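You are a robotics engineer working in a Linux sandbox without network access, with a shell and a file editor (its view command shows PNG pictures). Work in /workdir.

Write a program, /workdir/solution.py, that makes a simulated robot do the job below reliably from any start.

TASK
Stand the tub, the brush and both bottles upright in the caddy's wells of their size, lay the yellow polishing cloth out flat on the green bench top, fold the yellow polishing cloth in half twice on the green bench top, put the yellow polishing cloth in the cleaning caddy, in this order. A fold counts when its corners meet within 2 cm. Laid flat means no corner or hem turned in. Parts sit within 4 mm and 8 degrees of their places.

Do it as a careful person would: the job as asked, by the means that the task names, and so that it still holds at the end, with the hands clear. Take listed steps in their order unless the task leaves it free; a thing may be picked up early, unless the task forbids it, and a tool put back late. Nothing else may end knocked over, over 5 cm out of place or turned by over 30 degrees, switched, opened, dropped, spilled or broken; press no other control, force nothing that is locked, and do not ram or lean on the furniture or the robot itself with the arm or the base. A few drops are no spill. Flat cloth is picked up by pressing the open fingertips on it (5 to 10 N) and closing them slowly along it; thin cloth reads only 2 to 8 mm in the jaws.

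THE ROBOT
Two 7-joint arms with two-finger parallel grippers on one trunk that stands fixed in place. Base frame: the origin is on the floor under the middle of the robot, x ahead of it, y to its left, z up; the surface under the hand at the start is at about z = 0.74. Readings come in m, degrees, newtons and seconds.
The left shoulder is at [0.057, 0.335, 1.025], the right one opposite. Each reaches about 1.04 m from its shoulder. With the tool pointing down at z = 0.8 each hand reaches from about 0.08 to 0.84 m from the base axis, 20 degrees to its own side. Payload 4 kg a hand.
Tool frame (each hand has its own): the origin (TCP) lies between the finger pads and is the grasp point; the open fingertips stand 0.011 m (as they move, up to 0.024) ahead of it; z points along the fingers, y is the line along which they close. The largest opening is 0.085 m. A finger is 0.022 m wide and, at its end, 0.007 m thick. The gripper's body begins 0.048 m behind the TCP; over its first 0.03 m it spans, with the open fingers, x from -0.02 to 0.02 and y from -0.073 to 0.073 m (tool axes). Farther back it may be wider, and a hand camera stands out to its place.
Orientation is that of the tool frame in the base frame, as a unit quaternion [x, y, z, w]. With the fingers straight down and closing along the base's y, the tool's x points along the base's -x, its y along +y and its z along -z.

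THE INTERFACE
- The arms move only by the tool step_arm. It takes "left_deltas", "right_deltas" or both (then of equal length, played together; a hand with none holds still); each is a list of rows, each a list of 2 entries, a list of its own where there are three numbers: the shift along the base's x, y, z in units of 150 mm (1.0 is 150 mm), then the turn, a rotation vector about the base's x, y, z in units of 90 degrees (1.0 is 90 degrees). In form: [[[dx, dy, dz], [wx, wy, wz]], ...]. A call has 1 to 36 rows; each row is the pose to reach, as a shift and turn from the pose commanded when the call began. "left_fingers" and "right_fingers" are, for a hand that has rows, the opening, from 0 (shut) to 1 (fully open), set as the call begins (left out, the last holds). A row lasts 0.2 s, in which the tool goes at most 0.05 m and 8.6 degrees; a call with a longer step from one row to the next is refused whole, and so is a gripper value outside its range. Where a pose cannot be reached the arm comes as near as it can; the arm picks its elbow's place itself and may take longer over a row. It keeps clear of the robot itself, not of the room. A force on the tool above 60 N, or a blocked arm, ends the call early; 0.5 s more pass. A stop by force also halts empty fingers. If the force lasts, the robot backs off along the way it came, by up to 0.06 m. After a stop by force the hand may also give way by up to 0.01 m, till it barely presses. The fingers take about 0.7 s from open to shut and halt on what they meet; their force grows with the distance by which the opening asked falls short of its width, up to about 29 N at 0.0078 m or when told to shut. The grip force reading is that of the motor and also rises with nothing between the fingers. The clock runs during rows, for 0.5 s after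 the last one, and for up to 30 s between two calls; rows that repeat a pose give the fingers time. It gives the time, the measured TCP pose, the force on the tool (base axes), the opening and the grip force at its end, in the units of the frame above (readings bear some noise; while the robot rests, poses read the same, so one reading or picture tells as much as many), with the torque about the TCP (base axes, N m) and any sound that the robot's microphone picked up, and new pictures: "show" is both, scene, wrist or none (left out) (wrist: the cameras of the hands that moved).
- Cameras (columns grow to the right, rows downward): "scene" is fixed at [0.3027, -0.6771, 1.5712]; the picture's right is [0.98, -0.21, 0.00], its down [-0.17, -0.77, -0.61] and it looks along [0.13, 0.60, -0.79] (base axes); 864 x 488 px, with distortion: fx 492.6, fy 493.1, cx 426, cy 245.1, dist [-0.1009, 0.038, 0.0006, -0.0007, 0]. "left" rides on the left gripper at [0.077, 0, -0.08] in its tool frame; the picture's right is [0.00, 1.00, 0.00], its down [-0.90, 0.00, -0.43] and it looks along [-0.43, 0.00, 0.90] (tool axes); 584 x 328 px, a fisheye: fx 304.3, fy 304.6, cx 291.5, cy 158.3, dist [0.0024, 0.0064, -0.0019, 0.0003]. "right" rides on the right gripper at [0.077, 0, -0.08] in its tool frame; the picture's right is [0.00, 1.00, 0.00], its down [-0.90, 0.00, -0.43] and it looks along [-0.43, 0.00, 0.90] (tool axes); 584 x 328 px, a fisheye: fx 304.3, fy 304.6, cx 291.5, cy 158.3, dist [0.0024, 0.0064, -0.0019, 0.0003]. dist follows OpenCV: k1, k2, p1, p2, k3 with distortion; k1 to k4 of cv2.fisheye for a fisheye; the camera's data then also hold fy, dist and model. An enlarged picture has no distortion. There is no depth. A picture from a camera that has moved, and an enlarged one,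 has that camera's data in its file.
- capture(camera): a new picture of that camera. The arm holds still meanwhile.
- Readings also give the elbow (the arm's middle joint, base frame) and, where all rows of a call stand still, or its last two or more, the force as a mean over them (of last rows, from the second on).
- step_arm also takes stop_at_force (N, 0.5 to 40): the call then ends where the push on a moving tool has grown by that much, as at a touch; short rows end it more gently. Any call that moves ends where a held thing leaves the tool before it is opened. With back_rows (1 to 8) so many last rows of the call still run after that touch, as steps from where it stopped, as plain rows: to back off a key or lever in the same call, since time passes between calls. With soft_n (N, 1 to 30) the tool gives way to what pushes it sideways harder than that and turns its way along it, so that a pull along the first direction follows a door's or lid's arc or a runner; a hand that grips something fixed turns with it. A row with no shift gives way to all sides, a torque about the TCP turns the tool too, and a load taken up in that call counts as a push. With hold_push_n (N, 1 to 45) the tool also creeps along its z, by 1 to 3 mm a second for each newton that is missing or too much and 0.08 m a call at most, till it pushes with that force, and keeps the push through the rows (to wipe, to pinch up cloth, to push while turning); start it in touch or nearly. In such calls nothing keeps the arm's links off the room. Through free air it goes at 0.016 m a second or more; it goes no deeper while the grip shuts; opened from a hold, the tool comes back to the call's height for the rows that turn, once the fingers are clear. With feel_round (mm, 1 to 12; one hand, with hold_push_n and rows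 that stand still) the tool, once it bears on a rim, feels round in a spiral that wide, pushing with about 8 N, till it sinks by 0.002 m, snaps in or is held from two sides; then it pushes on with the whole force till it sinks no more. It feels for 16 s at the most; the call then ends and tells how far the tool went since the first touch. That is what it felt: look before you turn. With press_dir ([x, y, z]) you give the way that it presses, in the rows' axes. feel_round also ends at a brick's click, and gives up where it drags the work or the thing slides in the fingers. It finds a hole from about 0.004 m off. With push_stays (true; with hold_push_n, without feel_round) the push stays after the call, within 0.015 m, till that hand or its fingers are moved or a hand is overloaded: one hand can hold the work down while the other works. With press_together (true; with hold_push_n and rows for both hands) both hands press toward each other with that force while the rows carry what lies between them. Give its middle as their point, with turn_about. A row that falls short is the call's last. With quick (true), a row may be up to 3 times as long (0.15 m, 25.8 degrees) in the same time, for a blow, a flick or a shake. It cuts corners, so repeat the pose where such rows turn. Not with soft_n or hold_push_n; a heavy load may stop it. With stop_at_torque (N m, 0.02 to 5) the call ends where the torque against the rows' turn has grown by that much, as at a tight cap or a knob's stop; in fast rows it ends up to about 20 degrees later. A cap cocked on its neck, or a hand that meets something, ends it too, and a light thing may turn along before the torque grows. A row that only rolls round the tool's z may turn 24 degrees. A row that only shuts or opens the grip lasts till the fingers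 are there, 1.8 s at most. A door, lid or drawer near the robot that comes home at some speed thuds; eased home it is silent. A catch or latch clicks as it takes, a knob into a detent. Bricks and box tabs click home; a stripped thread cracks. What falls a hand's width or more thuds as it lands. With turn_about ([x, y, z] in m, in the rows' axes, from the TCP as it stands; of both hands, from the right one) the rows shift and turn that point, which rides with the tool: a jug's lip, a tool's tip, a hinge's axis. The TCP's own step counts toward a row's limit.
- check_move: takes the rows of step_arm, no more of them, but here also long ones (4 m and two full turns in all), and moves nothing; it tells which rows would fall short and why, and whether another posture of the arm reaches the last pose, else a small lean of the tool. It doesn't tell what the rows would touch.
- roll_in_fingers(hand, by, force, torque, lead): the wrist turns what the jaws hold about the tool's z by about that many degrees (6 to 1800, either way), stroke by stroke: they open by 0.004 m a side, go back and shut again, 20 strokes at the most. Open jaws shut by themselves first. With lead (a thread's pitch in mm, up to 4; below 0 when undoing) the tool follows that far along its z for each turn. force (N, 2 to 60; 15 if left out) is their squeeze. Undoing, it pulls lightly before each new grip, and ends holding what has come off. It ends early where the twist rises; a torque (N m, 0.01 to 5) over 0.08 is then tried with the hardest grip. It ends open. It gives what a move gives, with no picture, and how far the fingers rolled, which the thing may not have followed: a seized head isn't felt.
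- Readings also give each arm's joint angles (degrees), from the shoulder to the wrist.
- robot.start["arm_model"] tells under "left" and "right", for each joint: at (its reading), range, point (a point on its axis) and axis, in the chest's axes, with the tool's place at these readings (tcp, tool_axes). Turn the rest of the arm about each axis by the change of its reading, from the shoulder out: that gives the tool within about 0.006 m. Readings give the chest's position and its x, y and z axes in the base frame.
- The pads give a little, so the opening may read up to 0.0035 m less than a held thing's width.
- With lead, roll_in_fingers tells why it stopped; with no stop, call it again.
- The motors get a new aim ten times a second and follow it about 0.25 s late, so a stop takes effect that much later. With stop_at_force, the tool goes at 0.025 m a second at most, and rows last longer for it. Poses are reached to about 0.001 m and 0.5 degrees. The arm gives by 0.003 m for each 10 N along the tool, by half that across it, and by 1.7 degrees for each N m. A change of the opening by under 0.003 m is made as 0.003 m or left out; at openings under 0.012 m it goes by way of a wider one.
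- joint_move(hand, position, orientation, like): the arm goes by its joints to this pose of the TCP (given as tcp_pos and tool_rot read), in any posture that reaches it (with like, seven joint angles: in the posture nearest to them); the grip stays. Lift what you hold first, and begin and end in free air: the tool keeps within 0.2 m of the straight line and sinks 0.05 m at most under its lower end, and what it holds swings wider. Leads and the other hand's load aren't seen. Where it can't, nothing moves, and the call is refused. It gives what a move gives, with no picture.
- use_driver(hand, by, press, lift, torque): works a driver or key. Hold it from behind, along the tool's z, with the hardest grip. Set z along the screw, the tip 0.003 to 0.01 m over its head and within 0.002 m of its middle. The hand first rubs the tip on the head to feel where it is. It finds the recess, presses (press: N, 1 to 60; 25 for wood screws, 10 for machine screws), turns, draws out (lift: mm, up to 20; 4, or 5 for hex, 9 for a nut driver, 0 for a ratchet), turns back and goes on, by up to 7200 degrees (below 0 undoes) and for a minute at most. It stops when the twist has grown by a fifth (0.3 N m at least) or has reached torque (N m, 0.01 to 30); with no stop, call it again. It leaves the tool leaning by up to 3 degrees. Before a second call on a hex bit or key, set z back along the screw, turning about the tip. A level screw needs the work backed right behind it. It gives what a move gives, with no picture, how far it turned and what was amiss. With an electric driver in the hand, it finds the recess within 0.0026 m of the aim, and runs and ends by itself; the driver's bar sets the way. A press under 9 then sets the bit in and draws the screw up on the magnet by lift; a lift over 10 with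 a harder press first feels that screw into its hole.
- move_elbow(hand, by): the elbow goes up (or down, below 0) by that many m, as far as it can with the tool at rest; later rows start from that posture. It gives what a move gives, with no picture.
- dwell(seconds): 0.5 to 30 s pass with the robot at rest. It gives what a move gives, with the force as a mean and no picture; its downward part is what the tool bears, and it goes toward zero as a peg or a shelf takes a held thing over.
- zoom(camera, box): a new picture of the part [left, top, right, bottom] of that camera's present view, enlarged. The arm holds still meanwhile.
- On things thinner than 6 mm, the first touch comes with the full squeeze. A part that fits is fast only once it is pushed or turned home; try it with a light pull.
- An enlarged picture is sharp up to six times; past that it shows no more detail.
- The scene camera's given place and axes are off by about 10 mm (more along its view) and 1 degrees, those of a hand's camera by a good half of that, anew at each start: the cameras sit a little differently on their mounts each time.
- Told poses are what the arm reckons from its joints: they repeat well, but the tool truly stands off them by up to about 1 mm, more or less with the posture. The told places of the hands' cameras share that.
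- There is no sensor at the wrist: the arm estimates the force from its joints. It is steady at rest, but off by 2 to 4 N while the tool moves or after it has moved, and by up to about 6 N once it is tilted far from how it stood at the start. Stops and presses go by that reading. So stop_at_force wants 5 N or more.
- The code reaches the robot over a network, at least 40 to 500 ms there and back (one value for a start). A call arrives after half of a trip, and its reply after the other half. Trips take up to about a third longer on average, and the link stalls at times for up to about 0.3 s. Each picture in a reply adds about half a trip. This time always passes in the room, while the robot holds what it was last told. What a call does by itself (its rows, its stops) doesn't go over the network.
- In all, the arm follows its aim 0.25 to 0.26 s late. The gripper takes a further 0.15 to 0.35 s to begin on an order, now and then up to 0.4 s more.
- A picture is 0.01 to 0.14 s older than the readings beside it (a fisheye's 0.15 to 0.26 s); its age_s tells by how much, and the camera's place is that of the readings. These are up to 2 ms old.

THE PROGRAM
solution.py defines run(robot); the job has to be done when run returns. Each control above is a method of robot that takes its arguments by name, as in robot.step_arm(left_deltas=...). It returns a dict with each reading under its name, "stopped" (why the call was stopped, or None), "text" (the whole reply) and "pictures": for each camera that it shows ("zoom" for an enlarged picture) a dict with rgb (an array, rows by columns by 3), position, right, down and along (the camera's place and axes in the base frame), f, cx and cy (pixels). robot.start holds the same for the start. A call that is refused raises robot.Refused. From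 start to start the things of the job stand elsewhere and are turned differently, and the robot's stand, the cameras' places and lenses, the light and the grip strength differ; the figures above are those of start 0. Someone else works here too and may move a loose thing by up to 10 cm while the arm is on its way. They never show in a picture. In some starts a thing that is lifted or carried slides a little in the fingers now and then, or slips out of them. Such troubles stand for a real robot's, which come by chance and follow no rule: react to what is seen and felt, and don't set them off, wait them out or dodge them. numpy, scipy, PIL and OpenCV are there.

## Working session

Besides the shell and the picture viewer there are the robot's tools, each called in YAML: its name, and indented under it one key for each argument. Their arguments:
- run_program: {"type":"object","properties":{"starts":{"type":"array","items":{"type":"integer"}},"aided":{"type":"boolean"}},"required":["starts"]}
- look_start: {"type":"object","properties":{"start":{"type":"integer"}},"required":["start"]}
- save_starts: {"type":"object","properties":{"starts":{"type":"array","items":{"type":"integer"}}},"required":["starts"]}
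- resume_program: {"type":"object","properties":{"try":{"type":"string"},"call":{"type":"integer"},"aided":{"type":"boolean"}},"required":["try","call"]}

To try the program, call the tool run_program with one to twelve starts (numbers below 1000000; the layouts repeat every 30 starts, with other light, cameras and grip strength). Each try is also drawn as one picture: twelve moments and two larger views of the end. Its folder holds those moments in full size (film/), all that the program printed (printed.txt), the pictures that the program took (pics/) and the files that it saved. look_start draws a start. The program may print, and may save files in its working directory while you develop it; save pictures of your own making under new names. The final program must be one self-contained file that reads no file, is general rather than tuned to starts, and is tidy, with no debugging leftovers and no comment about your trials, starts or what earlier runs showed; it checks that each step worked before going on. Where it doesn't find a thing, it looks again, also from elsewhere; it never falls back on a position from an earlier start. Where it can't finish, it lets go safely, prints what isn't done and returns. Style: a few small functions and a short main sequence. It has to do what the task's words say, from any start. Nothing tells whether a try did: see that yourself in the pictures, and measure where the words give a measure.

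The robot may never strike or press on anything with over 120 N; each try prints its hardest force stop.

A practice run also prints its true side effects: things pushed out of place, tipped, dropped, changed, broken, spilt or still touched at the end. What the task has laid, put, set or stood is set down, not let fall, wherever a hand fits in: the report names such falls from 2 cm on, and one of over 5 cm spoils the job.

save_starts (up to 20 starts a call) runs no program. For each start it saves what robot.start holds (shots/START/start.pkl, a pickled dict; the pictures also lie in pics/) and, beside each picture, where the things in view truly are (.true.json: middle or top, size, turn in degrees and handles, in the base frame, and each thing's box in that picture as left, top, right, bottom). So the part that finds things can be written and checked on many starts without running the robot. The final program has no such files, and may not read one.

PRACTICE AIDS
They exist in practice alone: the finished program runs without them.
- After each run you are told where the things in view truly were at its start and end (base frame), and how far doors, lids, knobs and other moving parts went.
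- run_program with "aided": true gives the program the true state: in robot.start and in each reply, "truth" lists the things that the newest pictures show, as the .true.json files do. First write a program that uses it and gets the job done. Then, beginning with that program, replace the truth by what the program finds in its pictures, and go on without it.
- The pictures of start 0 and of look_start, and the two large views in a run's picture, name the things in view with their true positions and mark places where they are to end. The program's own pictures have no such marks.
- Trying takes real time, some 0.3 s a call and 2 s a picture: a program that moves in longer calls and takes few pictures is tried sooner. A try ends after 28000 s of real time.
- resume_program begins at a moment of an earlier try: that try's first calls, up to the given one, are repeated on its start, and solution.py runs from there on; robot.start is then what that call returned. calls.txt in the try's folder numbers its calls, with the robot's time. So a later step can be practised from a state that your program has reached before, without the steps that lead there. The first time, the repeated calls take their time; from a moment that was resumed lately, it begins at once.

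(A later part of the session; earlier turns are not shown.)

```bash
cd /workdir && cat src/a_head.py src/c_rig.py src/f_cloth.py
```

```text
"""Stow four items in the caddy's wells, then spread, fold and stow the polishing cloth."""
from contextlib import suppress
from functools import cached_property
from itertools import combinations
from typing import NamedTuple

import cv2
import numpy as np
from scipy.ndimage import gaussian_filter1d, minimum_filter1d
from scipy.optimize import least_squares
from scipy.spatial.transform import Rotation


class Item(NamedTuple):
    name: str
    radius: float
    height: float
    body: float         # height of the coloured part
    well: float         # place of its well along the caddy's row


TUB = Item("tub", 0.0216, 0.072, 0.072, 0.0755)
SPRAY = Item("spray bottle", 0.0162, 0.096, 0.072, 0.0115)
BRUSH = Item("brush", 0.0121, 0.073, 0.042, -0.0425)
DROPPER = Item("dropper bottle", 0.0097, 0.070, 0.046, -0.0885)
ITEMS = (TUB, DROPPER, BRUSH, SPRAY)  # the tallest goes last, so that it is in no one's way

BENCH = 0.74                    # height of the bench top
FLOOR = BENCH + 0.004           # floor of the tray, the wells and the compartment
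RIM = BENCH + 0.028             # top of the caddy
CADDY = np.array([0.216, 0.292])  # along and across the row of wells
PLAY = 0.0011                   # by which a well's radius exceeds its item's
SIDE = 0.31                     # of the square cloth
COLOURS = {"bench": (143, 165, 125), "grey": (105, 98, 90), "wood": (150, 115, 85), "cloth": (215, 165, 55),
           TUB.name: (78, 115, 80), SPRAY.name: (70, 92, 115), BRUSH.name: (142, 66, 54), DROPPER.name: (180, 106, 46)}

HANDS = ("left", "right")
OTHER = {"left": "right", "right": "left"}
SHOULDER = {"left": np.array([0.057, 0.335, 1.025]), "right": np.array([0.057, -0.335, 1.025])}
OPEN = 0.085                    # largest opening of the jaws
TIP = 0.024                     # from the TCP to the shut fingertips


class Trouble(Exception):
    """A step did not work."""


# ---------------------------------------------------------------- plane geometry

def unit(degrees):
    return np.array([np.cos(np.radians(degrees)), np.sin(np.radians(degrees))])


def azimuth(v):
    return np.degrees(np.arctan2(v[1], v[0]))


def norm(v):
    return np.linalg.norm(v, axis=-1)


def direction(v):
    return v / norm(v)


def across(v):
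    return np.array([-v[1], v[0]])


def nearest(angle, to, period=180):
    return (angle - to + period / 2) % period - period / 2 + to


# ---------------------------------------------------------------- arms
# A pose is [x, y, z, heading, pitch, roll] of the shut fingertips, in m and degrees. The heading is
# the azimuth of the camera's side; pitch leans the fingers toward it, roll to the left of it.

UP = np.array([0, 0, 1.0, 0, 0, 0])
DOWN = Rotation.from_euler("x", np.pi)
ELBOW_OUT = [-15, 35, -40, 90, 25, 70, 0]
PARK = {"left": np.array([0.45, 0.5, 1.02, 0, 0, 0]), "right": np.array([0.45, -0.5, 1.02, 0, 0, 0])}


def pose(xy, z, heading=0.0, pitch=0.0, roll=0.0):
    return np.array([*xy, z, heading, pitch, roll], float)


def rotation(q):
    return Rotation.from_euler("ZXY", [q[3], q[5], -q[4]], degrees=True) * DOWN


def tcp(q):
    return q[:3] - rotation(q).apply([0, 0, TIP])


def leaned(q, lean):
    """The pose with its fingers leaned further by a horizontal vector, in degrees."""
    return q + [0, 0, 0, 0, np.dot(lean, unit(q[3])), np.dot(lean, unit(q[3] + 90))]


def in_reach(hand, q):
    wrist = q[:3] - rotation(q).apply([0, 0, 0.3335])
    return 0.27 <= norm(wrist - SHOULDER[hand]) <= 0.708


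def easy_heading(hand, xy):
    """The heading at which the wrist's last joint is in the middle of its range."""
    return azimuth(xy - SHOULDER[hand][:2]) + (-33 if hand == "left" else 30)


LEANS = sorted(np.arange(-45, 45.1, 0.5), key=abs)


def reachable(hand, q, level=False):
    """The pose, leaned as little as the arm needs; with level, both fingertips stay equally high."""
    along = unit(q[3]) if level else direction(q[:2] - SHOULDER[hand][:2])
    return next((t for t in (leaned(q, a * along) for a in LEANS) if in_reach(hand, t)), q)


def viewpoint(hand, xy, distance, heading=0.0, pitch=17.5):
    """A pose from which the hand's camera sees a place on the bench, clear of the fingers."""
    for lean in LEANS:
        q = leaned(pose((0, 0), 0, heading, pitch), lean * direction(xy - SHOULDER[hand][:2]))
        q[:3] = np.r_[xy, BENCH] - rotation(q).apply(distance * np.array([-0.3, 0, 0.954]) + [0.077, 0, -0.08 - TIP])
        if in_reach(hand, q):
            break
    return q


class Rig:
    """The robot, moved through poses, and what it knows of the bench."""

    def __init__(self, robot):
        self.robot = robot
        self.pose = {hand: np.zeros(6) for hand in HANDS}
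        self.mount = {hand: np.zeros(6) for hand in HANDS}
        self.picture = self.caddy = None
        self.spot = np.array([0.49, -0.2])  # middle of the free place for the cloth
        self.spreads = 0
        self.note(robot.start)

    def note(self, reply):
        self.reply = reply
        for hand in HANDS:
            turn = Rotation.from_quat(reply[hand + "_tool_rot"])
            heading, roll, pitch = (turn * DOWN).as_euler("ZXY", degrees=True)
            tip = reply[hand + "_tcp_pos"] + turn.apply([0, 0, TIP])
            self.pose[hand] = np.array([*tip, nearest(heading, self.pose[hand][3], 360), -pitch, roll])

    def gap(self, hand):
        return self.reply[hand + "_finger_gap"]

    def rows(self, ways, step):
        """Evenly paced poses along each hand's way, as many for each hand."""
        ways = {hand: np.vstack([self.pose[hand], way]) for hand, way in ways.items()}
        legs = np.diff(list(ways.values()), axis=1)
        counts = np.ceil(np.maximum(norm(legs[..., :3]) / step, norm(legs[..., 3:]) / 5.5).max(axis=0) + 1e-6)
        return {hand: [q if np.array_equal(a, b) else reachable(hand, q) for a, b, n in zip(way, way[1:], counts)
                       for q in np.linspace(a, b, int(n) + 1)[1:]] for hand, way in ways.items()}

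    def move(self, ways, gap=None, step=0.04, wait=0, **options):
        """Take hands through their poses together. Tells whether a move with stop_at_force met something."""
        rows = {hand: way + way[-1:] * wait for hand, way in self.rows(ways, step).items()}
        for first in range(0, len(next(iter(rows.values()))), 36):
            for hand, way in rows.items():
                start, part = self.pose[hand], way[first:first + 36]
                turns = [(rotation(q) * rotation(start).inv()).as_rotvec() / (np.pi / 2) for q in part]
                options[hand + "_deltas"] = [[list((tcp(q) - tcp(start)) / 0.15), list(w)] for q, w in zip(part, turns)]
                if gap is not None:
                    options[hand + "_fingers"] = min(gap / OPEN, 1.0)
                self.pose[hand] = part[-1]
            self.note(self.robot.step_arm(**options))
            if self.reply["stopped"]:
                if "stop_at_force" not in options:
                    raise Trouble(self.reply["stopped"])
                return True
        return False

    def shift(self, hands, by=(0, 0, 0), **options):
        return self.move({hand: self.pose[hand] + [*by, 0, 0, 0] for hand in hands}, **options)

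    def rise(self, hands=HANDS, z=0.93):
        low = [hand for hand in hands if self.pose[hand][2] < z - 0.005]
        if low:
            self.move({hand: self.pose[hand] + (z - self.pose[hand][2]) * UP for hand in low})

    def swing(self, hand, q):
        """Go to a pose in free air by the joints, which unwinds the arm's posture."""
        self.rise([hand])
        try:
            reply = self.robot.joint_move(hand=hand, position=list(tcp(q)), orientation=list(rotation(q).as_quat()), like=ELBOW_OUT)
        except self.robot.Refused:
            return self.move({hand: q})
        self.pose[hand] = q
        self.note(reply)

    def park(self, hand):
        if norm(self.pose[hand][:3] - PARK[hand][:3]) > 0.02:
            self.swing(hand, PARK[hand])

    def look(self, hand, q=None, wait=1, **options):
        """The picture of the hand's camera, from that pose if one is given."""
        if q is not None:
            self.move({hand: q}, wait=wait, **options)
        self.picture = Picture(self.robot.capture(camera=hand)["pictures"][hand], self.mount[hand], self.gap(hand))
        return self.picture


# ---------------------------------------------------------------- handling cloth

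def free_spot(picture, near):
    """Middle of the free stretch of bench, right of the caddy, that the cloth is worked on."""
    points = grid(np.array([0.5, -0.1]), 0.6, 0.005)
    other = picture.clear * (1 - picture.mask("bench")) * (1 - cv2.dilate(np.uint8(cloth_mask(picture)), np.ones((13, 13))))
    other = cv2.morphologyEx(picture.sample(np.float32(other), points, BENCH), cv2.MORPH_OPEN, np.ones((3, 3)))
    free = (cv2.dilate(other, np.ones((81, 83))) < 0.5) & (points[..., 0] > 0.488) & (points[..., 1] < -0.06)
    return points[peak(points @ [-3, 1] - 9 * ~free)] if free.any() else near


def survey(rig, closest, z):
    """With the hands clear, the outline of the whole cloth from right above it. Also finds the free spot anew."""
    around, distance = rig.spot, 0.58
    rig.rise()
    for look in range(4):
        hand = HANDS[int(around[1] < 0.05)]
        rig.park(OTHER[hand])
        rig.swing(hand, viewpoint(hand, around, distance))
        outline, whole = search(rig, hand, around, lambda picture: trace_cloth(picture, z), "cloth", distance)
        if look == 0:
            rig.spot = free_spot(rig.picture, rig.spot)
        centre = (outline.min(axis=0) + outline.max(axis=0)) / 2
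        if whole and norm(centre - around) < 0.08 and distance <= closest:
            break
        around, distance = centre, closest if whole else 0.6
        closest = max(closest, distance) if look else closest
    return outline


def pinch(rig, grips, gap, push, thickness=0.0045):
    """Press the open fingertips on the cloth, shut them along it and lift the pleats a little."""
    open_rise = 0.013 * (gap / OPEN) ** 2.6
    down = {hand: q + (thickness - open_rise + 0.011 * abs(np.sin(np.radians(q[4])))) * UP for hand, q in grips.items()}
    rig.move({hand: [q + 0.16 * UP, q + 0.02 * UP, q] for hand, q in down.items()}, gap=gap, step=0.045)
    if any(norm(rig.pose[hand][:2] - q[:2]) > 0.006 for hand, q in down.items()):
        raise Trouble("a hand did not reach the cloth")
    rig.shift(grips, hold_push_n=push, press_dir=[0, 0, -1], wait=3 + int(thickness / 0.01) * 3)
    rig.shift(grips, hold_push_n=push, press_dir=[0, 0, -1], gap=0)
    rig.shift(grips, [0, 0, 0.012], gap=0)
    print("RESULT   pinched", [rig.gap(hand) for hand in grips])  # DEV
    if min(rig.gap(hand) for hand in grips) < 0.0012:
        raise Trouble("a pinch took no cloth")


def grip(hand, xy, heading, period=360):
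    return reachable(hand, pose(xy, BENCH, nearest(heading, easy_heading(hand, xy), period)), True)


def middle(rig):
    return (rig.pose["left"][:2] + rig.pose["right"][:2]) / 2


def carry(rig, way, line=None, slack=0.002, pitch=0, **options):
    """Take the point between the hands through (x, y, z, lean along x, lean along y).

    On the way to the second point the hands wheel round it, till the left lies toward the azimuth `line`.
    """
    arm = rig.pose["left"][:2] - middle(rig)
    turn = 0 if line is None else nearest(line - azimuth(arm), 0, 360)
    way = [np.r_[point, np.zeros(5 - len(point)), turn * (k > 0)] for k, point in enumerate(way)]
    way[1:2] = np.linspace(way[0], way[1], int(abs(turn) // 12) + 2)[1:]
    rig.move({hand: [leaned(pose(p[:2] + side * (norm(arm) - slack / 2) * unit(azimuth(arm) + p[5]), p[2],
                                 rig.pose[hand][3] + p[5], -side * pitch), p[3:5]) for p in way]
              for hand, side in zip(HANDS, (1, -1))}, **options)


def drag(rig, end, toward, hang, travel, leans, height, **options):
    """Lay hanging cloth down by drawing it over the surface, while the fingers trail by the first and last lean."""
    profile = ((0, hang + 0.05), (0, hang + 0.012), (0.3, hang - 0.012), (0.5, 0.8 * hang),
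               (0.8, hang / 4 + height / 2), (0.94, height + 0.008), (1, height))
    carry(rig, [(*(end - toward * travel * (1 - part)), BENCH + z, *(-toward * np.interp(part, [0.3, 0.9], leans)))
                for part, z in profile], slack=0, **options)


def slide(rig, by, z):
    """Move both hands, as upright as they can be, to this height and along the bench."""
    rig.move({hand: reachable(hand, pose(rig.pose[hand][:2] + by, z, rig.pose[hand][3]), True) for hand in HANDS}, step=0.01)


def trail(rig, hand):
    """Let the cloth hang from this hand alone, and lay it lengthwise across the free spot."""
    rig.shift([OTHER[hand]], gap=0.04)
    rig.park(OTHER[hand])
    start, end = rig.spot - [0.18, 0], rig.spot + [0.17, 0]
    heading = nearest(90, easy_heading(hand, end))
    rig.move({hand: [pose(rig.pose[hand][:2], 1.1, rig.pose[hand][3]), pose(start, 1.25, heading),
                     pose(start, 1.19, heading), pose(end, BENCH + 0.02, heading)]})
    rig.shift([hand], gap=0.04)


def let_go(rig):
    """After a mishap, lay down any cloth that is still held, and open the hands."""
    for hand in HANDS[::-1]:
        if 0.0005 < rig.gap(hand) < 0.015 and rig.pose[hand][2] > BENCH + 0.045:
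            with suppress(Trouble):
                trail(rig, hand)
    rig.shift(HANDS, gap=0.04)


# ---------------------------------------------------------------- spreading

def hand_points(q):
    return tcp(q) + rotation(q).apply([(0, 0.055, -0.07), (0, 0, -0.07), (0, -0.055, -0.07), (0.077, 0, -0.09)])


def feasible(rig, grips):
    """Whether the arms reach these grips, with the hands clear of each other and of the caddy."""
    points = [hand_points(q) for q in grips.values()]
    return (all(norm(a[:, None] - b).min() > 0.07 for a, b in combinations(points, 2))
            and np.vstack(points)[:, 1].max() < rig.spot[1] + 0.2
            and all(abs(q[4]) < 35 and abs(q[3] - easy_heading(hand, q[:2])) < 155 and in_reach(hand, q) for hand, q in grips.items()))


def corner_pairs(outline):
    """Ways to lift the cloth by two corners: their cost, the grips and, if they end one hem, the way into the cloth."""
    mostly_open = cv2.contourArea(np.float32(outline)) > 0.55 * SIDE ** 2
    for pair in combinations(find_corners(outline), 2):
        a, b = sorted(pair, key=lambda corner: -corner.place @ unit(65))
        along, length = direction(a.place - b.place), norm(a.place - b.place)
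        cost = a.flaw + b.flaw + 0.002 * (along[1] < 0.4) + 0.01 * (length > SIDE + 0.015)
        path = abs(nearest(a.index - b.index, 0, len(outline))) * 0.001
        if mostly_open and SIDE - 0.04 < length < path < min(1.08 * length, SIDE + 0.02):
            inward = across(along) * np.sign(across(along) @ (a.inward + b.inward))
            yield cost - 0.004, {"left": grip("left", a.place - 0.014 * along + 0.013 * inward, azimuth(along) - 180),
                                 "right": grip("right", b.place + 0.014 * along + 0.013 * inward, azimuth(along))}, inward
            continue
        for flips in ((0, 0), (180, 0), (0, 180), (180, 180)):
            yield cost + 3e-6 * sum(flips), {hand: grip(hand, corner.place + 0.015 * corner.inward, azimuth(corner.inward) + turn + flip)
                                             for hand, corner, turn, flip in zip(HANDS, (a, b), (90, -90), flips)}, None


def stretch(rig):
    """Draw the hands apart till the cloth is taut, and bring them side by side. Returns by how much the span is short."""
    arm = rig.pose["left"][:2] - middle(rig)
    spare = np.r_[direction(arm) * max(SIDE / 2 - 0.015 - norm(arm), 0), 0, 0, 0, 0]
    rig.move({"left": rig.pose["left"] + spare, "right": rig.pose["right"] - spare}, step=0.005, stop_at_force=9)
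    half = norm(rig.pose["left"][:2] - middle(rig)) - 0.004
    print("RESULT   span %.3f" % (2 * half), [rig.gap(hand) for hand in HANDS])  # DEV
    if half < 0.08 or arm[1] < 0.4 * norm(arm):
        carry(rig, [(*middle(rig), 1.1), (*rig.spot, 1.1)], 90)
    else:
        rig.move({hand: pose(rig.spot + [0, side * half], 1.1, nearest(0, rig.pose[hand][3] + 90 - azimuth(arm)))
                  for hand, side in zip(HANDS, (1, -1))})
    return SIDE - 0.03 - 2 * half


def lay_out(rig, centre, way, hang):
    """Lay the hanging cloth down round a place, drawing it away from the robot (way 1) or toward it (-1)."""
    toward = np.array([way, 0])
    end = centre + toward * (SIDE / 2 - 0.012)
    drag(rig, end, toward, hang, abs(end[0] - np.clip(end[0] - 0.4 * way, 0.22, 0.74)), (30 * (way < 0), 0), 0.022)
    slide(rig, -0.004 * toward, BENCH + 0.0055)
    rig.shift(HANDS, gap=0.04)
    slide(rig, 0.045 * toward, BENCH + 0.0055)


def fetch(rig, outline):
    """Take the cloth with one hand, well clear of the caddy's items, and trail it across the free spot."""
    locate_caddy(rig)
    inside = outline + 0.02 * (outline.mean(axis=0) - outline) / norm(outline.mean(axis=0) - outline)[:, None]
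    room = np.min([norm(inside - rig.caddy.well(item)) for item in ITEMS], axis=0)
    xy = inside[np.argmax(np.minimum(room, 0.12) - 0.1 * norm(inside - rig.spot) + 0.01 * np.random.rand(len(inside)))]
    hand = HANDS[int(xy[1] < 0)]
    rig.park(OTHER[hand])
    pinch(rig, {hand: grip(hand, xy, rig.caddy.turn + 90, 180)}, 0.04, 7, RIM - BENCH + 0.006)
    trail(rig, hand)


def spread(rig, outline):
    """Lift the cloth by the best two corners and lay it out again."""
    rig.spreads += 1
    options = [option for option in corner_pairs(outline) if feasible(rig, option[1])]
    if not options:
        return fetch(rig, outline)
    _, grips, inward = min(options, key=lambda option: option[0] + 0.0005 * max(rig.spreads - 2, 0) * np.random.rand())
    print("RESULT   grips", rig.spot, np.round(grips["left"], 3).tolist(), np.round(grips["right"], 3).tolist(), inward)  # DEV
    pinch(rig, grips, 0.04, 7)
    carry(rig, [(*middle(rig), 0.9), (*rig.spot, 1.1)], None if inward is None else 90)
    if inward is None:
        lay_out(rig, rig.spot - [0, min(stretch(rig) / 2, 0.045)], 1, 0.25)
    else:
        lay_out(rig, rig.spot, -np.sign(inward[0]), 0.28)


def smooth(rig, outline):
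    """Stroke each corner outward with shut fingers, while the other hand holds the cloth down."""
    corners = fit_quad(outline).facing(90)
    for ends in (corners[::2], corners[1::2]):
        def at(hand, inside, z):
            tip, opposite = ends if hand == "left" else ends[::-1]
            q = grip(hand, tip + inside * direction(opposite - tip), azimuth(opposite - tip) + 90, 180)
            return q + (z + 0.011 * abs(np.sin(np.radians(q[4])))) * UP

        rig.move({hand: [at(hand, 0.06, 0.17), at(hand, 0.06, 0.02)] for hand in HANDS}, gap=0)
        rig.move({"left": [at("left", 0.06, 0.0035), at("left", 0.008, 0.0035), at("left", 0.008, 0.0015), at("left", 0.008, 0.0015)],
                  "right": [at("right", 0.06, 0.0015), at("right", 0.06, 0.0015), at("right", 0.06, 0.0035), at("right", 0, 0.0035)]}, step=0.008)
        rig.rise(z=BENCH + 0.17)


# ---------------------------------------------------------------- folding and stowing

FIRST_SPINE, SECOND_SPINE = 70, 135     # the ways that the folds come to face


def drape(rig, end, facing, hang, travel, leans, height):
    """Lift the pinched line till the halves hang together, lay them down with the fold facing that way, and let go."""
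    toward, top = unit(facing), BENCH + hang + 0.05
    line = nearest(facing + 90, 90)
    carry(rig, [(*middle(rig), top), (*(end - toward * travel), top, *(-toward * leans[0]))], line, step=0.025)
    print("RESULT   hanging", [rig.gap(hand) for hand in HANDS]); rig.look("right")  # DEV
    drag(rig, end, toward, hang, travel, leans, height, step=0.02)
    rig.shift(HANDS, gap=0.025)
    rig.move({hand: np.r_[q[:3] - rotation(q).apply([0, 0, 0.07]), q[3:]] for hand, q in rig.pose.items()}, step=0.02)


def fold_once(rig, outline):
    left, right = fit_quad(outline).facing(90).reshape(2, 2, 2).mean(axis=1)
    along = direction(right - left)
    pinch(rig, {"left": grip("left", left + 0.0155 * along, azimuth(along)),
                "right": grip("right", right - 0.0155 * along, azimuth(along))}, 0.04, 7)
    drape(rig, rig.spot + [0.015, 0.095], FIRST_SPINE, 0.14, 0.26, (20, 0), 0.014)


def fold_again(rig, outline):
    spine, hems = fit_quad(outline).facing(FIRST_SPINE).reshape(2, 2, 2)
    along = across(direction(spine[0] - spine[1]))
    left = spine.mean(axis=0)
    right = left - along * (along @ (left - hems.mean(axis=0)))
    pinch(rig, {"left": grip("left", left - 0.0175 * along, azimuth(along)),
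                "right": grip("right", right + 0.0165 * along, azimuth(along) - 180)}, 0.08, 8, 0.005)
    drape(rig, rig.spot, SECOND_SPINE, 0.12, 0.21, (40, 45), 0.02)


def stow(rig, outline):
    """Take the folded cloth along its last fold and lay it in the caddy's compartment."""
    locate_caddy(rig)
    right, left = fit_quad(outline).facing(SECOND_SPINE)[1::-1]
    along = direction(left - right)
    inward = -0.035 * across(along)
    pinch(rig, {"left": grip("left", left - 0.0195 * along + inward, azimuth(along)),
                "right": grip("right", right + 0.0195 * along + inward, azimuth(along) - 180)}, OPEN, 10, 0.009)
    toward = -unit(rig.caddy.turn)
    end = rig.caddy.place(-0.02, 0.042)
    carry(rig, [(*middle(rig), 0.97), (*(end - 0.145 * toward), 0.97, *(-30 * toward))], rig.caddy.turn + 90, step=0.03)
    print("RESULT   hanging", [rig.gap(hand) for hand in HANDS]); rig.look("right")  # DEV
    drag(rig, end, toward, 0.088, 0.145, (30, 0), 0.014, pitch=8, step=0.015)
    rig.shift(HANDS, gap=0.03, wait=2)
    rig.shift(HANDS, [*(0.05 * toward), -0.003], step=0.01)


# ---------------------------------------------------------------- the cloth from heap to caddy

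def lies_as(outline, short, long, flaw):
    """Whether the outline is a neat rectangle of that size: layers that do not meet make it larger or ragged."""
    quad = fit_quad(outline)
    return np.abs(np.sort(quad.sides) - [short, short, long, long] - 0.002).max() < 0.012 and quad.flaws.max() < flaw


def in_compartment(rig, outline):
    locate_caddy(rig)
    local = (outline - rig.caddy.place(0, 0.034)) @ np.transpose([unit(rig.caddy.turn), unit(rig.caddy.turn + 90)])
    print("RESULT   in caddy", np.int32(local.min(axis=0) * 1000), np.int32(local.max(axis=0) * 1000))  # DEV
    return np.abs(local).max() < 0.115


def stow_cloth(rig):
    """Look at the cloth after each step; go on if the step worked, and else go back as far as need be."""
    steps = [(spread, None), (smooth, (SIDE, SIDE, 0.026)), (fold_once, (SIDE, SIDE, 0.009)),
             (fold_again, (SIDE / 2, SIDE, 0.01)), (stow, (SIDE / 2, SIDE / 2, 0.01))]
    last, repeats = 0, 0
    for _ in range(40):
        outline = survey(rig, 0.58 if last < 3 else 0.36, BENCH + (0.003, 0.003, 0.003, 0.006, 0.01)[last])
        quad = fit_quad(outline); print("RESULT after", steps[last][0].__name__, rig.robot.n, np.int32(quad.sides * 1000), np.int32(quad.flaws * 1000), rig.robot.cloth())  # DEV
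        if last == 4 and lies_as(outline, SIDE / 2, SIDE / 2, 0.014) and in_compartment(rig, outline):
            return
        stage = max(k for k, (_, shape) in enumerate(steps[:last + 2])
                    if not shape or lies_as(outline, *shape) and (k != last or repeats < 1))
        last, repeats = stage, (repeats + 1) * (stage == last)
        try:
            steps[stage][0](rig, outline)
        except Trouble as trouble:
            print("Trying again:", trouble)
            let_go(rig)
    raise Trouble("the cloth's steps kept failing")
```

```bash
cd /workdir && cat src/b_pic.py src/d_items.py src/e_outline.py src/z_main.py
```

```text
# ---------------------------------------------------------------- pictures

class Picture:
    """A hand camera's picture, colour-balanced on the bench, with its mount's error taken out."""

    def __init__(self, raw, mount=np.zeros(6), gap=OPEN):
        self.raw = raw
        told = np.array([raw["right"], raw["down"], raw["along"]]).T
        self.position = raw["position"] + told @ mount[:3]
        self.axes = told @ Rotation.from_rotvec(mount[3:]).as_matrix()
        self.matrix = np.array([[raw["f"], 0, raw["cx"]], [0, raw["fy"], raw["cy"]], [0, 0, 1]])
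        self.dist = np.array(raw["dist"], float)
        self.gap = gap

    @cached_property
    def rgb(self):
        rgb = cv2.GaussianBlur(self.raw["rgb"], (0, 0), 0.7)
        hsv = cv2.cvtColor(rgb, cv2.COLOR_RGB2HSV)
        bench = cv2.inRange(hsv, (33, 30, 90), (68, 90, 255)) > 0
        gain = COLOURS["bench"] / np.median(rgb[bench], axis=0) if bench.sum() > 2000 else 1
        return (rgb * gain).astype(np.float32)

    @cached_property
    def labels(self):
        tints = np.diff(np.log(self.rgb + 8))[:, :, None] - np.diff(np.log(np.array(list(COLOURS.values())) + 8))
        return norm(tints).argmin(axis=2)

    def mask(self, colour):
        """1 where that is the nearest of the known colours."""
        return (self.labels == list(COLOURS).index(colour)) * self.clear

    @cached_property
    def clear(self):
        """1 where the fingers hide nothing."""
        rows, columns = np.indices(self.rgb.shape[:2])
        beyond_pad = np.abs(columns - self.raw["cx"]) - 1200 * self.gap
        finger = (rows > 198) & (beyond_pad > -14) & (beyond_pad < 38 + 1.2 * np.maximum(rows - 228, 0))
        return np.float32(~finger & ((rows < 272) | (beyond_pad < -14)))

    @cached_property
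    def over_bench(self):
        """1 within the bench top's outline."""
        bench = cv2.findNonZero(cv2.erode(self.mask("bench"), np.ones((9, 9))))
        inside = np.zeros_like(self.clear)
        if bench is not None:
            cv2.fillConvexPoly(inside, cv2.convexHull(bench), 1)
        return cv2.dilate(inside, np.ones((31, 31)))

    def pixel(self, points):
        q = (points - self.position) @ self.axes
        off = norm(q[..., :2]) + 1e-12
        angle = np.arctan2(off, q[..., 2])
        bent = angle * (1 + sum(k * angle ** (2 * n + 2) for n, k in enumerate(self.dist)))
        return q[..., :2] * (bent / off)[..., None] * np.diag(self.matrix)[:2] + self.matrix[:2, 2]

    def ray(self, pixels):
        pixels = np.asarray(pixels, float)
        flat = cv2.fisheye.undistortPoints(pixels.reshape(-1, 1, 2), self.matrix, self.dist)[:, 0]
        return (np.c_[flat, np.ones(len(flat))] @ self.axes.T).reshape(*pixels.shape[:-1], 3)

    def on_level(self, pixels, z):
        ray = self.ray(pixels)
        return self.position[:2] + ray[..., :2] * (z - self.position[2]) / ray[..., 2:]

    def sample(self, image, xy, z):
        """The image's values at a 2-D array of points on the level z."""
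        uv = self.pixel(np.dstack([xy, np.full(xy.shape[:2], z)])).astype(np.float32)
        return cv2.remap(image, uv[..., 0], uv[..., 1], cv2.INTER_LINEAR)


def grid(centre, half, step):
    """Points of a square patch: rows run along x, columns along y."""
    ticks = np.arange(-round(half / step), round(half / step) + 1) * step
    return np.dstack(np.meshgrid(ticks, ticks, indexing="ij")) + centre


def peak(scores):
    return np.unravel_index(np.argmax(scores), scores.shape)


class Caddy(NamedTuple):
    centre: np.ndarray
    turn: float                 # azimuth of the row of wells, which lies to the right

    def place(self, along, left):
        return self.centre + along * unit(self.turn) + left * unit(self.turn + 90)

    def well(self, item):
        return self.place(item.well, -0.11)


def find_caddy(picture, facing=0):
    """The dark rectangle of the caddy's size, turned about that way, or None."""
    points = grid(np.array([0.5, 0.1]), 0.5, 0.004)
    dark = picture.sample(picture.mask("grey") * (picture.rgb[..., 1] < 140), points, RIM)
    bench = picture.sample(picture.mask("bench"), points, RIM)
    best = (0.7, None)
    for turn in np.arange(-90, 90, 2.0):
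        local = np.abs(grid(0, 0.21, 0.004) @ np.array([unit(turn), unit(turn + 90)]).T)
        outside = (local - CADDY / 2).max(axis=2)
        body, border = np.float32(outside < 0), np.float32((outside > 0) & (outside < 0.02))
        scores = cv2.filter2D(dark - bench, -1, body / body.sum())
        scores += cv2.filter2D(bench - dark, -1, border / border.sum()) / 2
        if scores.max() > best[0]:
            best = (scores.max(), Caddy(points[peak(scores)], nearest(turn, facing)))
    return best[1]


def find_well(picture, radius, near, reach):
    """Centre of the dark disc of this radius within reach of a point, and how clear it is."""
    shade = np.log(picture.rgb.mean(axis=2) + 10)
    spokes = np.array([unit(a) for a in range(0, 360, 10)])

    def at(image, centres, radii):
        points = centres[:, None, None] + spokes[:, None] * radii[:, None]
        return picture.sample(image, points.reshape(len(centres), -1, 2), RIM).reshape(points.shape[:3])

    centres = grid(near, reach, 0.001).reshape(-1, 2)
    ring = radius + np.array([-0.0012, 0.0015])
    step = np.diff(at(shade, centres, ring))[..., 0] * (at(picture.clear, centres, ring).min(axis=2) > 0.99)
    scores = np.clip(step, -0.15, 0.15).mean(axis=1) / 0.15
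    centre = centres[np.argmax(scores)]

    radii = radius + np.arange(-0.003, 0.003, 0.0002)
    slope = np.diff(at(np.exp(shade), centre[None], radii)[0])
    edge = np.clip(slope - slope.max(axis=1, keepdims=True) / 2, 0, None) + 1e-9
    rim = centre + spokes * (edge @ (radii[1:] - 0.0001) / edge.sum(axis=1))[:, None]
    weight = np.clip(step[np.argmax(scores)] / 0.15, 0, 1)
    fit = least_squares(lambda p: weight * (norm(rim - p[:2]) - p[2]), [*centre, radius], loss="cauchy", f_scale=0.0004)
    return fit.x[:2], scores.max()


def find_empty_caddy(picture):
    """The caddy, turned so that its four empty wells are where they belong, or None."""
    found = find_caddy(picture)
    for caddy in (found, found._replace(turn=found.turn + 180)) if found else ():
        if all(find_well(picture, item.radius + PLAY, caddy.well(item), 0.018)[1] > 0.6 for item in ITEMS):
            return caddy


def fit_mount(sightings):
    """The camera mount's error that agrees best with (picture, item, pixel) sightings of wells, and the misfit."""
    def misfit(p):
        wells = dict(zip(ITEMS, p[6:].reshape(-1, 2)))
        errors = [Picture(raw, p[:6]).pixel(np.r_[wells[item], RIM]) - pixel for raw, item, pixel in sightings]
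        return np.r_[np.ravel(errors) / 0.3, p[:3] / 0.005, p[3:6] / 0.01]

    guess = {item: Picture(raw).on_level(pixel, RIM) for raw, item, pixel in sightings}
    fit = least_squares(misfit, np.r_[np.zeros(6), np.ravel([guess[item] for item in ITEMS])], loss="soft_l1", x_scale=0.01)
    return fit.x[:6], 0.3 * np.abs(fit.fun[:-6]).max()


def largest_blob(mask):
    count, labels, stats, _ = cv2.connectedComponentsWithStats(mask.astype(np.uint8))
    return labels == (1 + np.argmax(stats[1:, cv2.CC_STAT_AREA]) if count > 1 else -1)


def silhouette(picture, item, foot, axis=(0, 0, 1), sunk=0):
    """Mask of the item's coloured part, were its foot there, its axis that way and so much of it hidden."""
    turn = Rotation.align_vectors([axis], [(0, 0, 1)])[0]
    rims = [(*(item.radius * unit(a)), z) for a in range(0, 360, 20) for z in (sunk, item.body)]
    hull = cv2.convexHull(np.int32(picture.pixel(foot + turn.apply(rims)) * 16))
    return cv2.fillConvexPoly(np.zeros(picture.clear.shape, np.uint8), hull, 1, shift=4) > 0


def item_mask(picture, item):
    mask = picture.mask(item.name) * picture.over_bench
    cloth = largest_blob(picture.mask("cloth"))
    if cloth.sum() > 300:
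        mask *= cv2.morphologyEx(np.uint8(cloth), cv2.MORPH_CLOSE, np.ones((15, 15))) == 0
    return largest_blob(cv2.morphologyEx(mask, cv2.MORPH_OPEN, np.ones((3, 3))))


def spot_item(picture, item):
    """Rough place of the item, or None."""
    rows, columns = np.nonzero(item_mask(picture, item))
    if len(rows) > 25:
        xy = picture.on_level([columns.mean(), rows.mean()], FLOOR + item.body / 2)
        expected = (2 * item.radius * picture.raw["f"] / norm(picture.position - np.r_[xy, FLOOR])) ** 2
        return xy if len(rows) > 0.25 * expected else None


def sight_item(picture, item, near, low=FLOOR + 0.008):
    """The vertical plane through the camera and a standing item's axis, as (normal, offset)."""
    normal = across(direction(near - picture.position[:2]))
    offsets = np.arange(-0.04, 0.04, 0.0001)
    line = (near + offsets[:, None] * normal)[None]
    profile = np.mean([picture.sample(picture.rgb, line, z)[0] for z in low + np.arange(0, 0.025, 0.002)], axis=0)
    chroma = np.log(profile + 20)
    chroma -= 0.7 * chroma.mean(axis=1, keepdims=True)
    edge = norm(np.gradient(cv2.GaussianBlur(chroma, (1, 0), 0, sigmaY=5), axis=0))
    half = round(item.radius / 0.0001)
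    pairs = np.sqrt(edge[:-2 * half] * edge[2 * half:]) * (np.abs(offsets[half:-half]) < 0.008)
    middle = np.argmax(pairs) + half
    flanks = [at - 10 + np.argmax(edge[at - 10:at + 11]) for at in (middle - half, middle + half)]
    return normal, normal @ near + offsets[flanks].mean()


def overlap(picture, item, foot, axis=(0, 0, 1)):
    seen, model = item_mask(picture, item), silhouette(picture, item, foot, axis)
    return (seen & model).sum() / max((seen | model).sum(), 1)


def stands_in_well(picture, item, caddy):
    expected = silhouette(picture, item, np.r_[caddy.well(item), FLOOR], sunk=RIM - FLOOR)
    print("RESULT   in well", item.name, "%.2f" % (picture.mask(item.name)[expected].sum() / expected.sum()))  # DEV
    return picture.mask(item.name)[expected].sum() > 0.25 * expected.sum()


def measure_slide(picture, item, foot):
    """How far below that place the foot of the held item is, from the end that shows beyond the fingertips."""
    votes = 2 * picture.mask(item.name)[:195] - 1
    return max(np.arange(-0.004, 0.045, 0.001), key=lambda slide: votes[silhouette(picture, item, foot - [0, 0, slide])[:195]].sum())


# ---------------------------------------------------------------- the caddy and its items

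GRASP_Z = RIM + 0.007           # fingertips just over the caddy's top when the item is seated
HOVER = 0.115                   # lift that clears the tallest item


def search(rig, hand, around, find, what, distance=0.52, pitch=17.5, gap=OPEN):
    """What `find` makes of the first picture in which it finds anything, trying several viewpoints."""
    rig.park(OTHER[hand])
    for shift, heading in (((0, 0), 0), ((0.1, 0), 0), ((0, -0.1), -60), ((0, 0.1), 60), ((-0.08, 0), 0), ((0.15, 0), -90)):
        found = find(rig.look(hand, viewpoint(hand, np.add(around, shift), distance, heading, pitch), gap=gap, wait=3))
        if found is not None:
            return found
    raise Trouble(f"the {what} was not found")


def locate_caddy(rig):
    rig.caddy = search(rig, "left", rig.caddy.centre, lambda picture: find_caddy(picture, rig.caddy.turn), "caddy", gap=None)


def calibrate(rig, hand):
    """Find the hand camera's true place on its mount by seeing the empty wells from all sides."""
    for _ in range(3):
        rig.caddy = search(rig, hand, rig.caddy.centre if rig.caddy else (0.5, 0.13), find_empty_caddy, "caddy")
        sightings = []
        for distance, heading, pitch in ((0.45, 0, 17.5), (0.26, 90, 0), (0.3, 0, 17.5), (0.26, -90, 0)):
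            picture = rig.look(hand, viewpoint(hand, rig.caddy.place(0, -0.11), distance, heading, pitch))
            found = {item: find_well(picture, item.radius + PLAY, rig.caddy.well(item), 0.02) for item in ITEMS}
            sightings += [(picture.raw, item, picture.pixel(np.r_[xy, RIM])) for item, (xy, score) in found.items() if score > 0.75]
        mount, misfit = fit_mount(sightings) if len(sightings) >= 14 else (None, np.inf)
        print("RESULT mount", hand, len(sightings), mount is not None and mount * [1000, 1000, 1000, 57.3, 57.3, 57.3], misfit)  # DEV
        if misfit < 1.5:
            rig.mount[hand] = mount
            return
    raise Trouble(f"the {hand} camera could not be calibrated")


def locate_item(rig, item, heading):
    """The exact place where the item stands, from two pictures of it."""
    near = search(rig, "left", rig.caddy.centre - [0.16, 0], lambda picture: spot_item(picture, item), item.name, 0.42, -8)
    pictures, planes = [], []
    for side in (-heading, heading):
        pictures.append(rig.look("left", reachable("left", pose(near + 0.045 * unit(side), GRASP_Z + HOVER, side), True)))
        near = spot_item(pictures[-1], item)
        if near is None:
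            raise Trouble(f"the {item.name} was no longer there")
        normal = across(direction(near - pictures[-1].position[:2]))
        planes.append((normal, normal @ near))
    near = np.linalg.solve(*zip(*planes))
    for _ in range(2):
        near = np.linalg.solve(*zip(*(sight_item(picture, item, near) for picture in pictures)))
    print("RESULT", item.name, near, "overlap", np.array([overlap(picture, item, np.r_[near, FLOOR]) for picture in pictures]))  # DEV
    if min(overlap(picture, item, np.r_[near, FLOOR]) for picture in pictures) < 0.3:
        raise Trouble(f"the {item.name} was not seen standing")
    return near


def holds(rig, item):
    return abs(rig.gap("left") - 2 * item.radius) < 0.005


def grasp_item(rig, item, q):
    """Take the item that stands at that pose and lift it. Returns its foot's place relative to the fingertips."""
    rig.move({"left": [q + HOVER * UP, q + 0.07 * UP]}, gap=2 * item.radius + 0.016)
    if rig.move({"left": q}, step=0.015, stop_at_force=12):
        raise Trouble(f"the way down to the {item.name} was blocked")
    rig.move({"left": q})
    rig.shift(["left"], gap=2 * item.radius - 0.008)
    if not holds(rig, item):
        raise Trouble(f"the {item.name} was missed")
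    held = rig.pose["left"].copy()
    rig.shift(["left"], [0, 0, HOVER], step=0.025)
    return np.r_[np.dot(q[:2] - held[:2], unit(held[3])) * unit(held[3]), FLOOR - held[2]]


def sight_well(rig, item, foot):
    """Hover with the item by its well. Returns the pose that seats it, allowing for a slide in the fingers."""
    q = rig.pose["left"].copy()
    for _ in range(3):
        q[:2] = rig.caddy.well(item) - foot[:2] - 0.015 * unit(q[3])
        picture = rig.look("left", q, step=0.03)
        well, score = find_well(picture, item.radius + PLAY, rig.caddy.well(item), 0.018)
        slide = measure_slide(picture, item, rig.pose["left"][:3] + foot)
        print("RESULT   well", well - rig.caddy.well(item), score, "slide", slide)  # DEV
        if score > 0.8:
            return np.r_[well - foot[:2], FLOOR - foot[2] + slide, q[3:]]
        locate_caddy(rig)
    raise Trouble(f"the well for the {item.name} was not found")


def release_item(rig, item):
    rig.shift(["left"], gap=2 * item.radius + 0.012, wait=1)
    rig.rise(["left"], GRASP_Z + HOVER)


def insert_item(rig, item, foot):
    """Lower the held item into its well, and let go once it is down on the well's floor."""
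    for attempt in range(3):
        seated = sight_well(rig, item, foot)
        rig.move({"left": [seated + 0.09 * UP, seated + 0.04 * UP]}, step=0.025)
        rig.move({"left": seated - 0.008 * UP}, step=0.005, stop_at_force=6)
        if attempt and rig.pose["left"][2] > seated[2] + 0.013:
            rig.shift(["left"], hold_push_n=10, feel_round=4, wait=2)
            rig.move({"left": np.r_[rig.pose["left"][:2], seated[2] - 0.008, seated[3:]]}, step=0.004, stop_at_force=8)
        print("RESULT   seated", (rig.pose["left"] - seated)[:3] * 1000, rig.gap("left"))  # DEV
        if rig.pose["left"][2] < seated[2] + 0.013:
            return release_item(rig, item)
        rig.rise(["left"], seated[2] + HOVER)
    raise Trouble(f"the {item.name} did not go into its well")


def stow_item(rig, item, heading):
    """Move the item to its well; where that fails, stand it back where it was."""
    q = reachable("left", pose(locate_item(rig, item, heading), GRASP_Z, heading), True)
    try:
        insert_item(rig, item, grasp_item(rig, item, q))
    except Trouble:
        if holds(rig, item):
            rig.rise(["left"])
            rig.move({"left": [pose(q[:2], 0.93, *q[3:]), q + 0.06 * UP]})
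            rig.move({"left": q - 0.012 * UP}, step=0.005, stop_at_force=6)
        release_item(rig, item)
        raise


def stow_items(rig):
    """Stow the items, with the jaws aslant to their row, until all are seen to stand in their wells."""
    missing = ITEMS
    for heading in (-45, -45, 45, -45):
        for item in missing:
            try:
                stow_item(rig, item, heading)
            except Trouble as trouble:
                print("Trying again:", trouble)
        locate_caddy(rig)
        picture = rig.look("left", viewpoint("left", rig.caddy.place(0, -0.11), 0.34, 90, -15), gap=OPEN)
        missing = [item for item in ITEMS if not stands_in_well(picture, item, rig.caddy)]
        if not missing:
            return
    raise Trouble("not in its well: " + ", ".join(item.name for item in missing))


# ---------------------------------------------------------------- the cloth's outline

class Corner(NamedTuple):
    place: np.ndarray
    inward: np.ndarray          # along the bisector
    flaw: float                 # by how much the outline there differs from a neat corner
    index: int                  # in the outline


class Quad(NamedTuple):
    corners: np.ndarray         # anticlockwise
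    flaws: np.ndarray           # the outline's largest departure from it, round each corner

    @property
    def sides(self):
        return norm(self.corners - np.roll(self.corners, 1, axis=0))

    def facing(self, degrees):
        """The corners, beginning with the two of the side that faces that way."""
        first = np.argmax((self.corners + np.roll(self.corners, -1, axis=0)) @ unit(degrees))
        return np.roll(self.corners, -first, axis=0)


def cloth_mask(picture, scale=1):
    rgb = cv2.resize(picture.rgb, None, fx=scale, fy=scale, interpolation=cv2.INTER_CUBIC)
    yellow = np.uint8(rgb[..., 2] + 8 < 0.54 * (rgb[..., 1] + 8))
    sheen = cv2.dilate(yellow, np.ones((4 * scale + 1,) * 2)) & (rgb[..., 0] > 1.15 * rgb[..., 1])
    return largest_blob(yellow | sheen)


def trace_cloth(picture, z):
    """The cloth's outline, anticlockwise in steps of 1 mm, and whether all of it is in view; or None."""
    mask = np.uint8(cloth_mask(picture, 3))
    if mask.sum() < 9000:
        return None
    pixels = (cv2.findContours(mask, cv2.RETR_EXTERNAL, cv2.CHAIN_APPROX_NONE)[0][0][:, 0] - 1) / 3
    open_view = cv2.erode(picture.clear, np.ones((5, 5)), borderValue=0)
    points = gaussian_filter1d(picture.on_level(pixels, z), 2, axis=0, mode="wrap")
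    length = np.cumsum(norm(points - np.roll(points, 1, axis=0)))
    outline = np.transpose([np.interp(np.arange(0, length[-1], 0.001), length, p, period=length[-1]) for p in points.T])
    return outline, open_view[tuple(np.int32(pixels).T[::-1])].min() > 0


def find_corners(outline, leg=20):
    """Places where two straight edges of the outline meet at about a right angle, the neatest first."""
    steps = np.arange(-leg, leg + 1)
    pieces = (outline @ [1, 1j])[(np.arange(len(outline))[:, None] + steps) % len(outline)]
    fits = []
    for angle in (80, 90, 100, 110):
        model = 0.001 * np.abs(steps) * np.exp(-0.5j * np.radians(angle) * np.sign(steps))
        turn = np.exp(1j * np.angle(pieces @ np.conj(model - model.mean())))
        tip = pieces.mean(axis=1) - turn * model.mean()
        flaw = np.abs(pieces - tip[:, None] - turn[:, None] * model).max(axis=1) + 2e-5 * abs(angle - 90)
        fits.append([flaw, tip.real, tip.imag, turn.real, turn.imag])
    fits = np.array(fits)
    fits = fits[fits[:, 0].argmin(axis=0), :, np.arange(len(outline))]
    best = np.nonzero(fits[:, 0] == minimum_filter1d(fits[:, 0], 2 * leg, mode="wrap"))[0]
    return [Corner(fits[k, 1:3], fits[k, 3:], fits[k, 0], k) for k in best[np.argsort(fits[best, 0])] if fits[k, 0] < 0.008]


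def fit_quad(outline):
    """The four straight sides that fit the outline best."""
    box = cv2.boxPoints(cv2.minAreaRect(np.float32(outline * 1000))) / 1000
    ends = np.sort([np.argmin(norm(outline - corner)) for corner in box])
    normals, offsets = [], []
    for first, count in zip(ends, np.diff(ends, append=ends[0] + len(outline))):
        side = np.roll(outline, -first, axis=0)[count // 8:max(count * 7 // 8, 2)]
        normals.append(np.linalg.svd(side - side.mean(axis=0), full_matrices=False)[2][1])
        offsets.append(normals[-1] @ side.mean(axis=0))
    corners = np.array([np.linalg.lstsq([normals[k - 1], normals[k]], [offsets[k - 1], offsets[k]], rcond=None)[0] for k in range(4)])
    astray = np.abs(outline @ np.transpose(normals) - offsets).min(axis=1)
    distances = norm(outline[:, None] - corners)
    flaws = [astray[distances.argmin(axis=1) == k].max(initial=distances[:, k].min()) for k in range(4)]
    return Quad(corners, np.array(flaws))


# ---------------------------------------------------------------- the job

def run(robot):
    rig = Rig(robot)
    to_do = ["standing the items in their wells", "laying out, folding and stowing the cloth"]
    try:
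        for hand in HANDS:
            rig.park(hand)
        for hand in HANDS[::-1]:
            calibrate(rig, hand)
        stow_items(rig)
        to_do.pop(0)
        stow_cloth(rig)
        print("The items stand in their wells and the folded cloth lies in the caddy.")
    except (Trouble, robot.Refused) as trouble:
        print(f"Not done: {'; '.join(to_do)} ({trouble}).")
    with suppress(Trouble, robot.Refused):
        let_go(rig)
        rig.rise()
```

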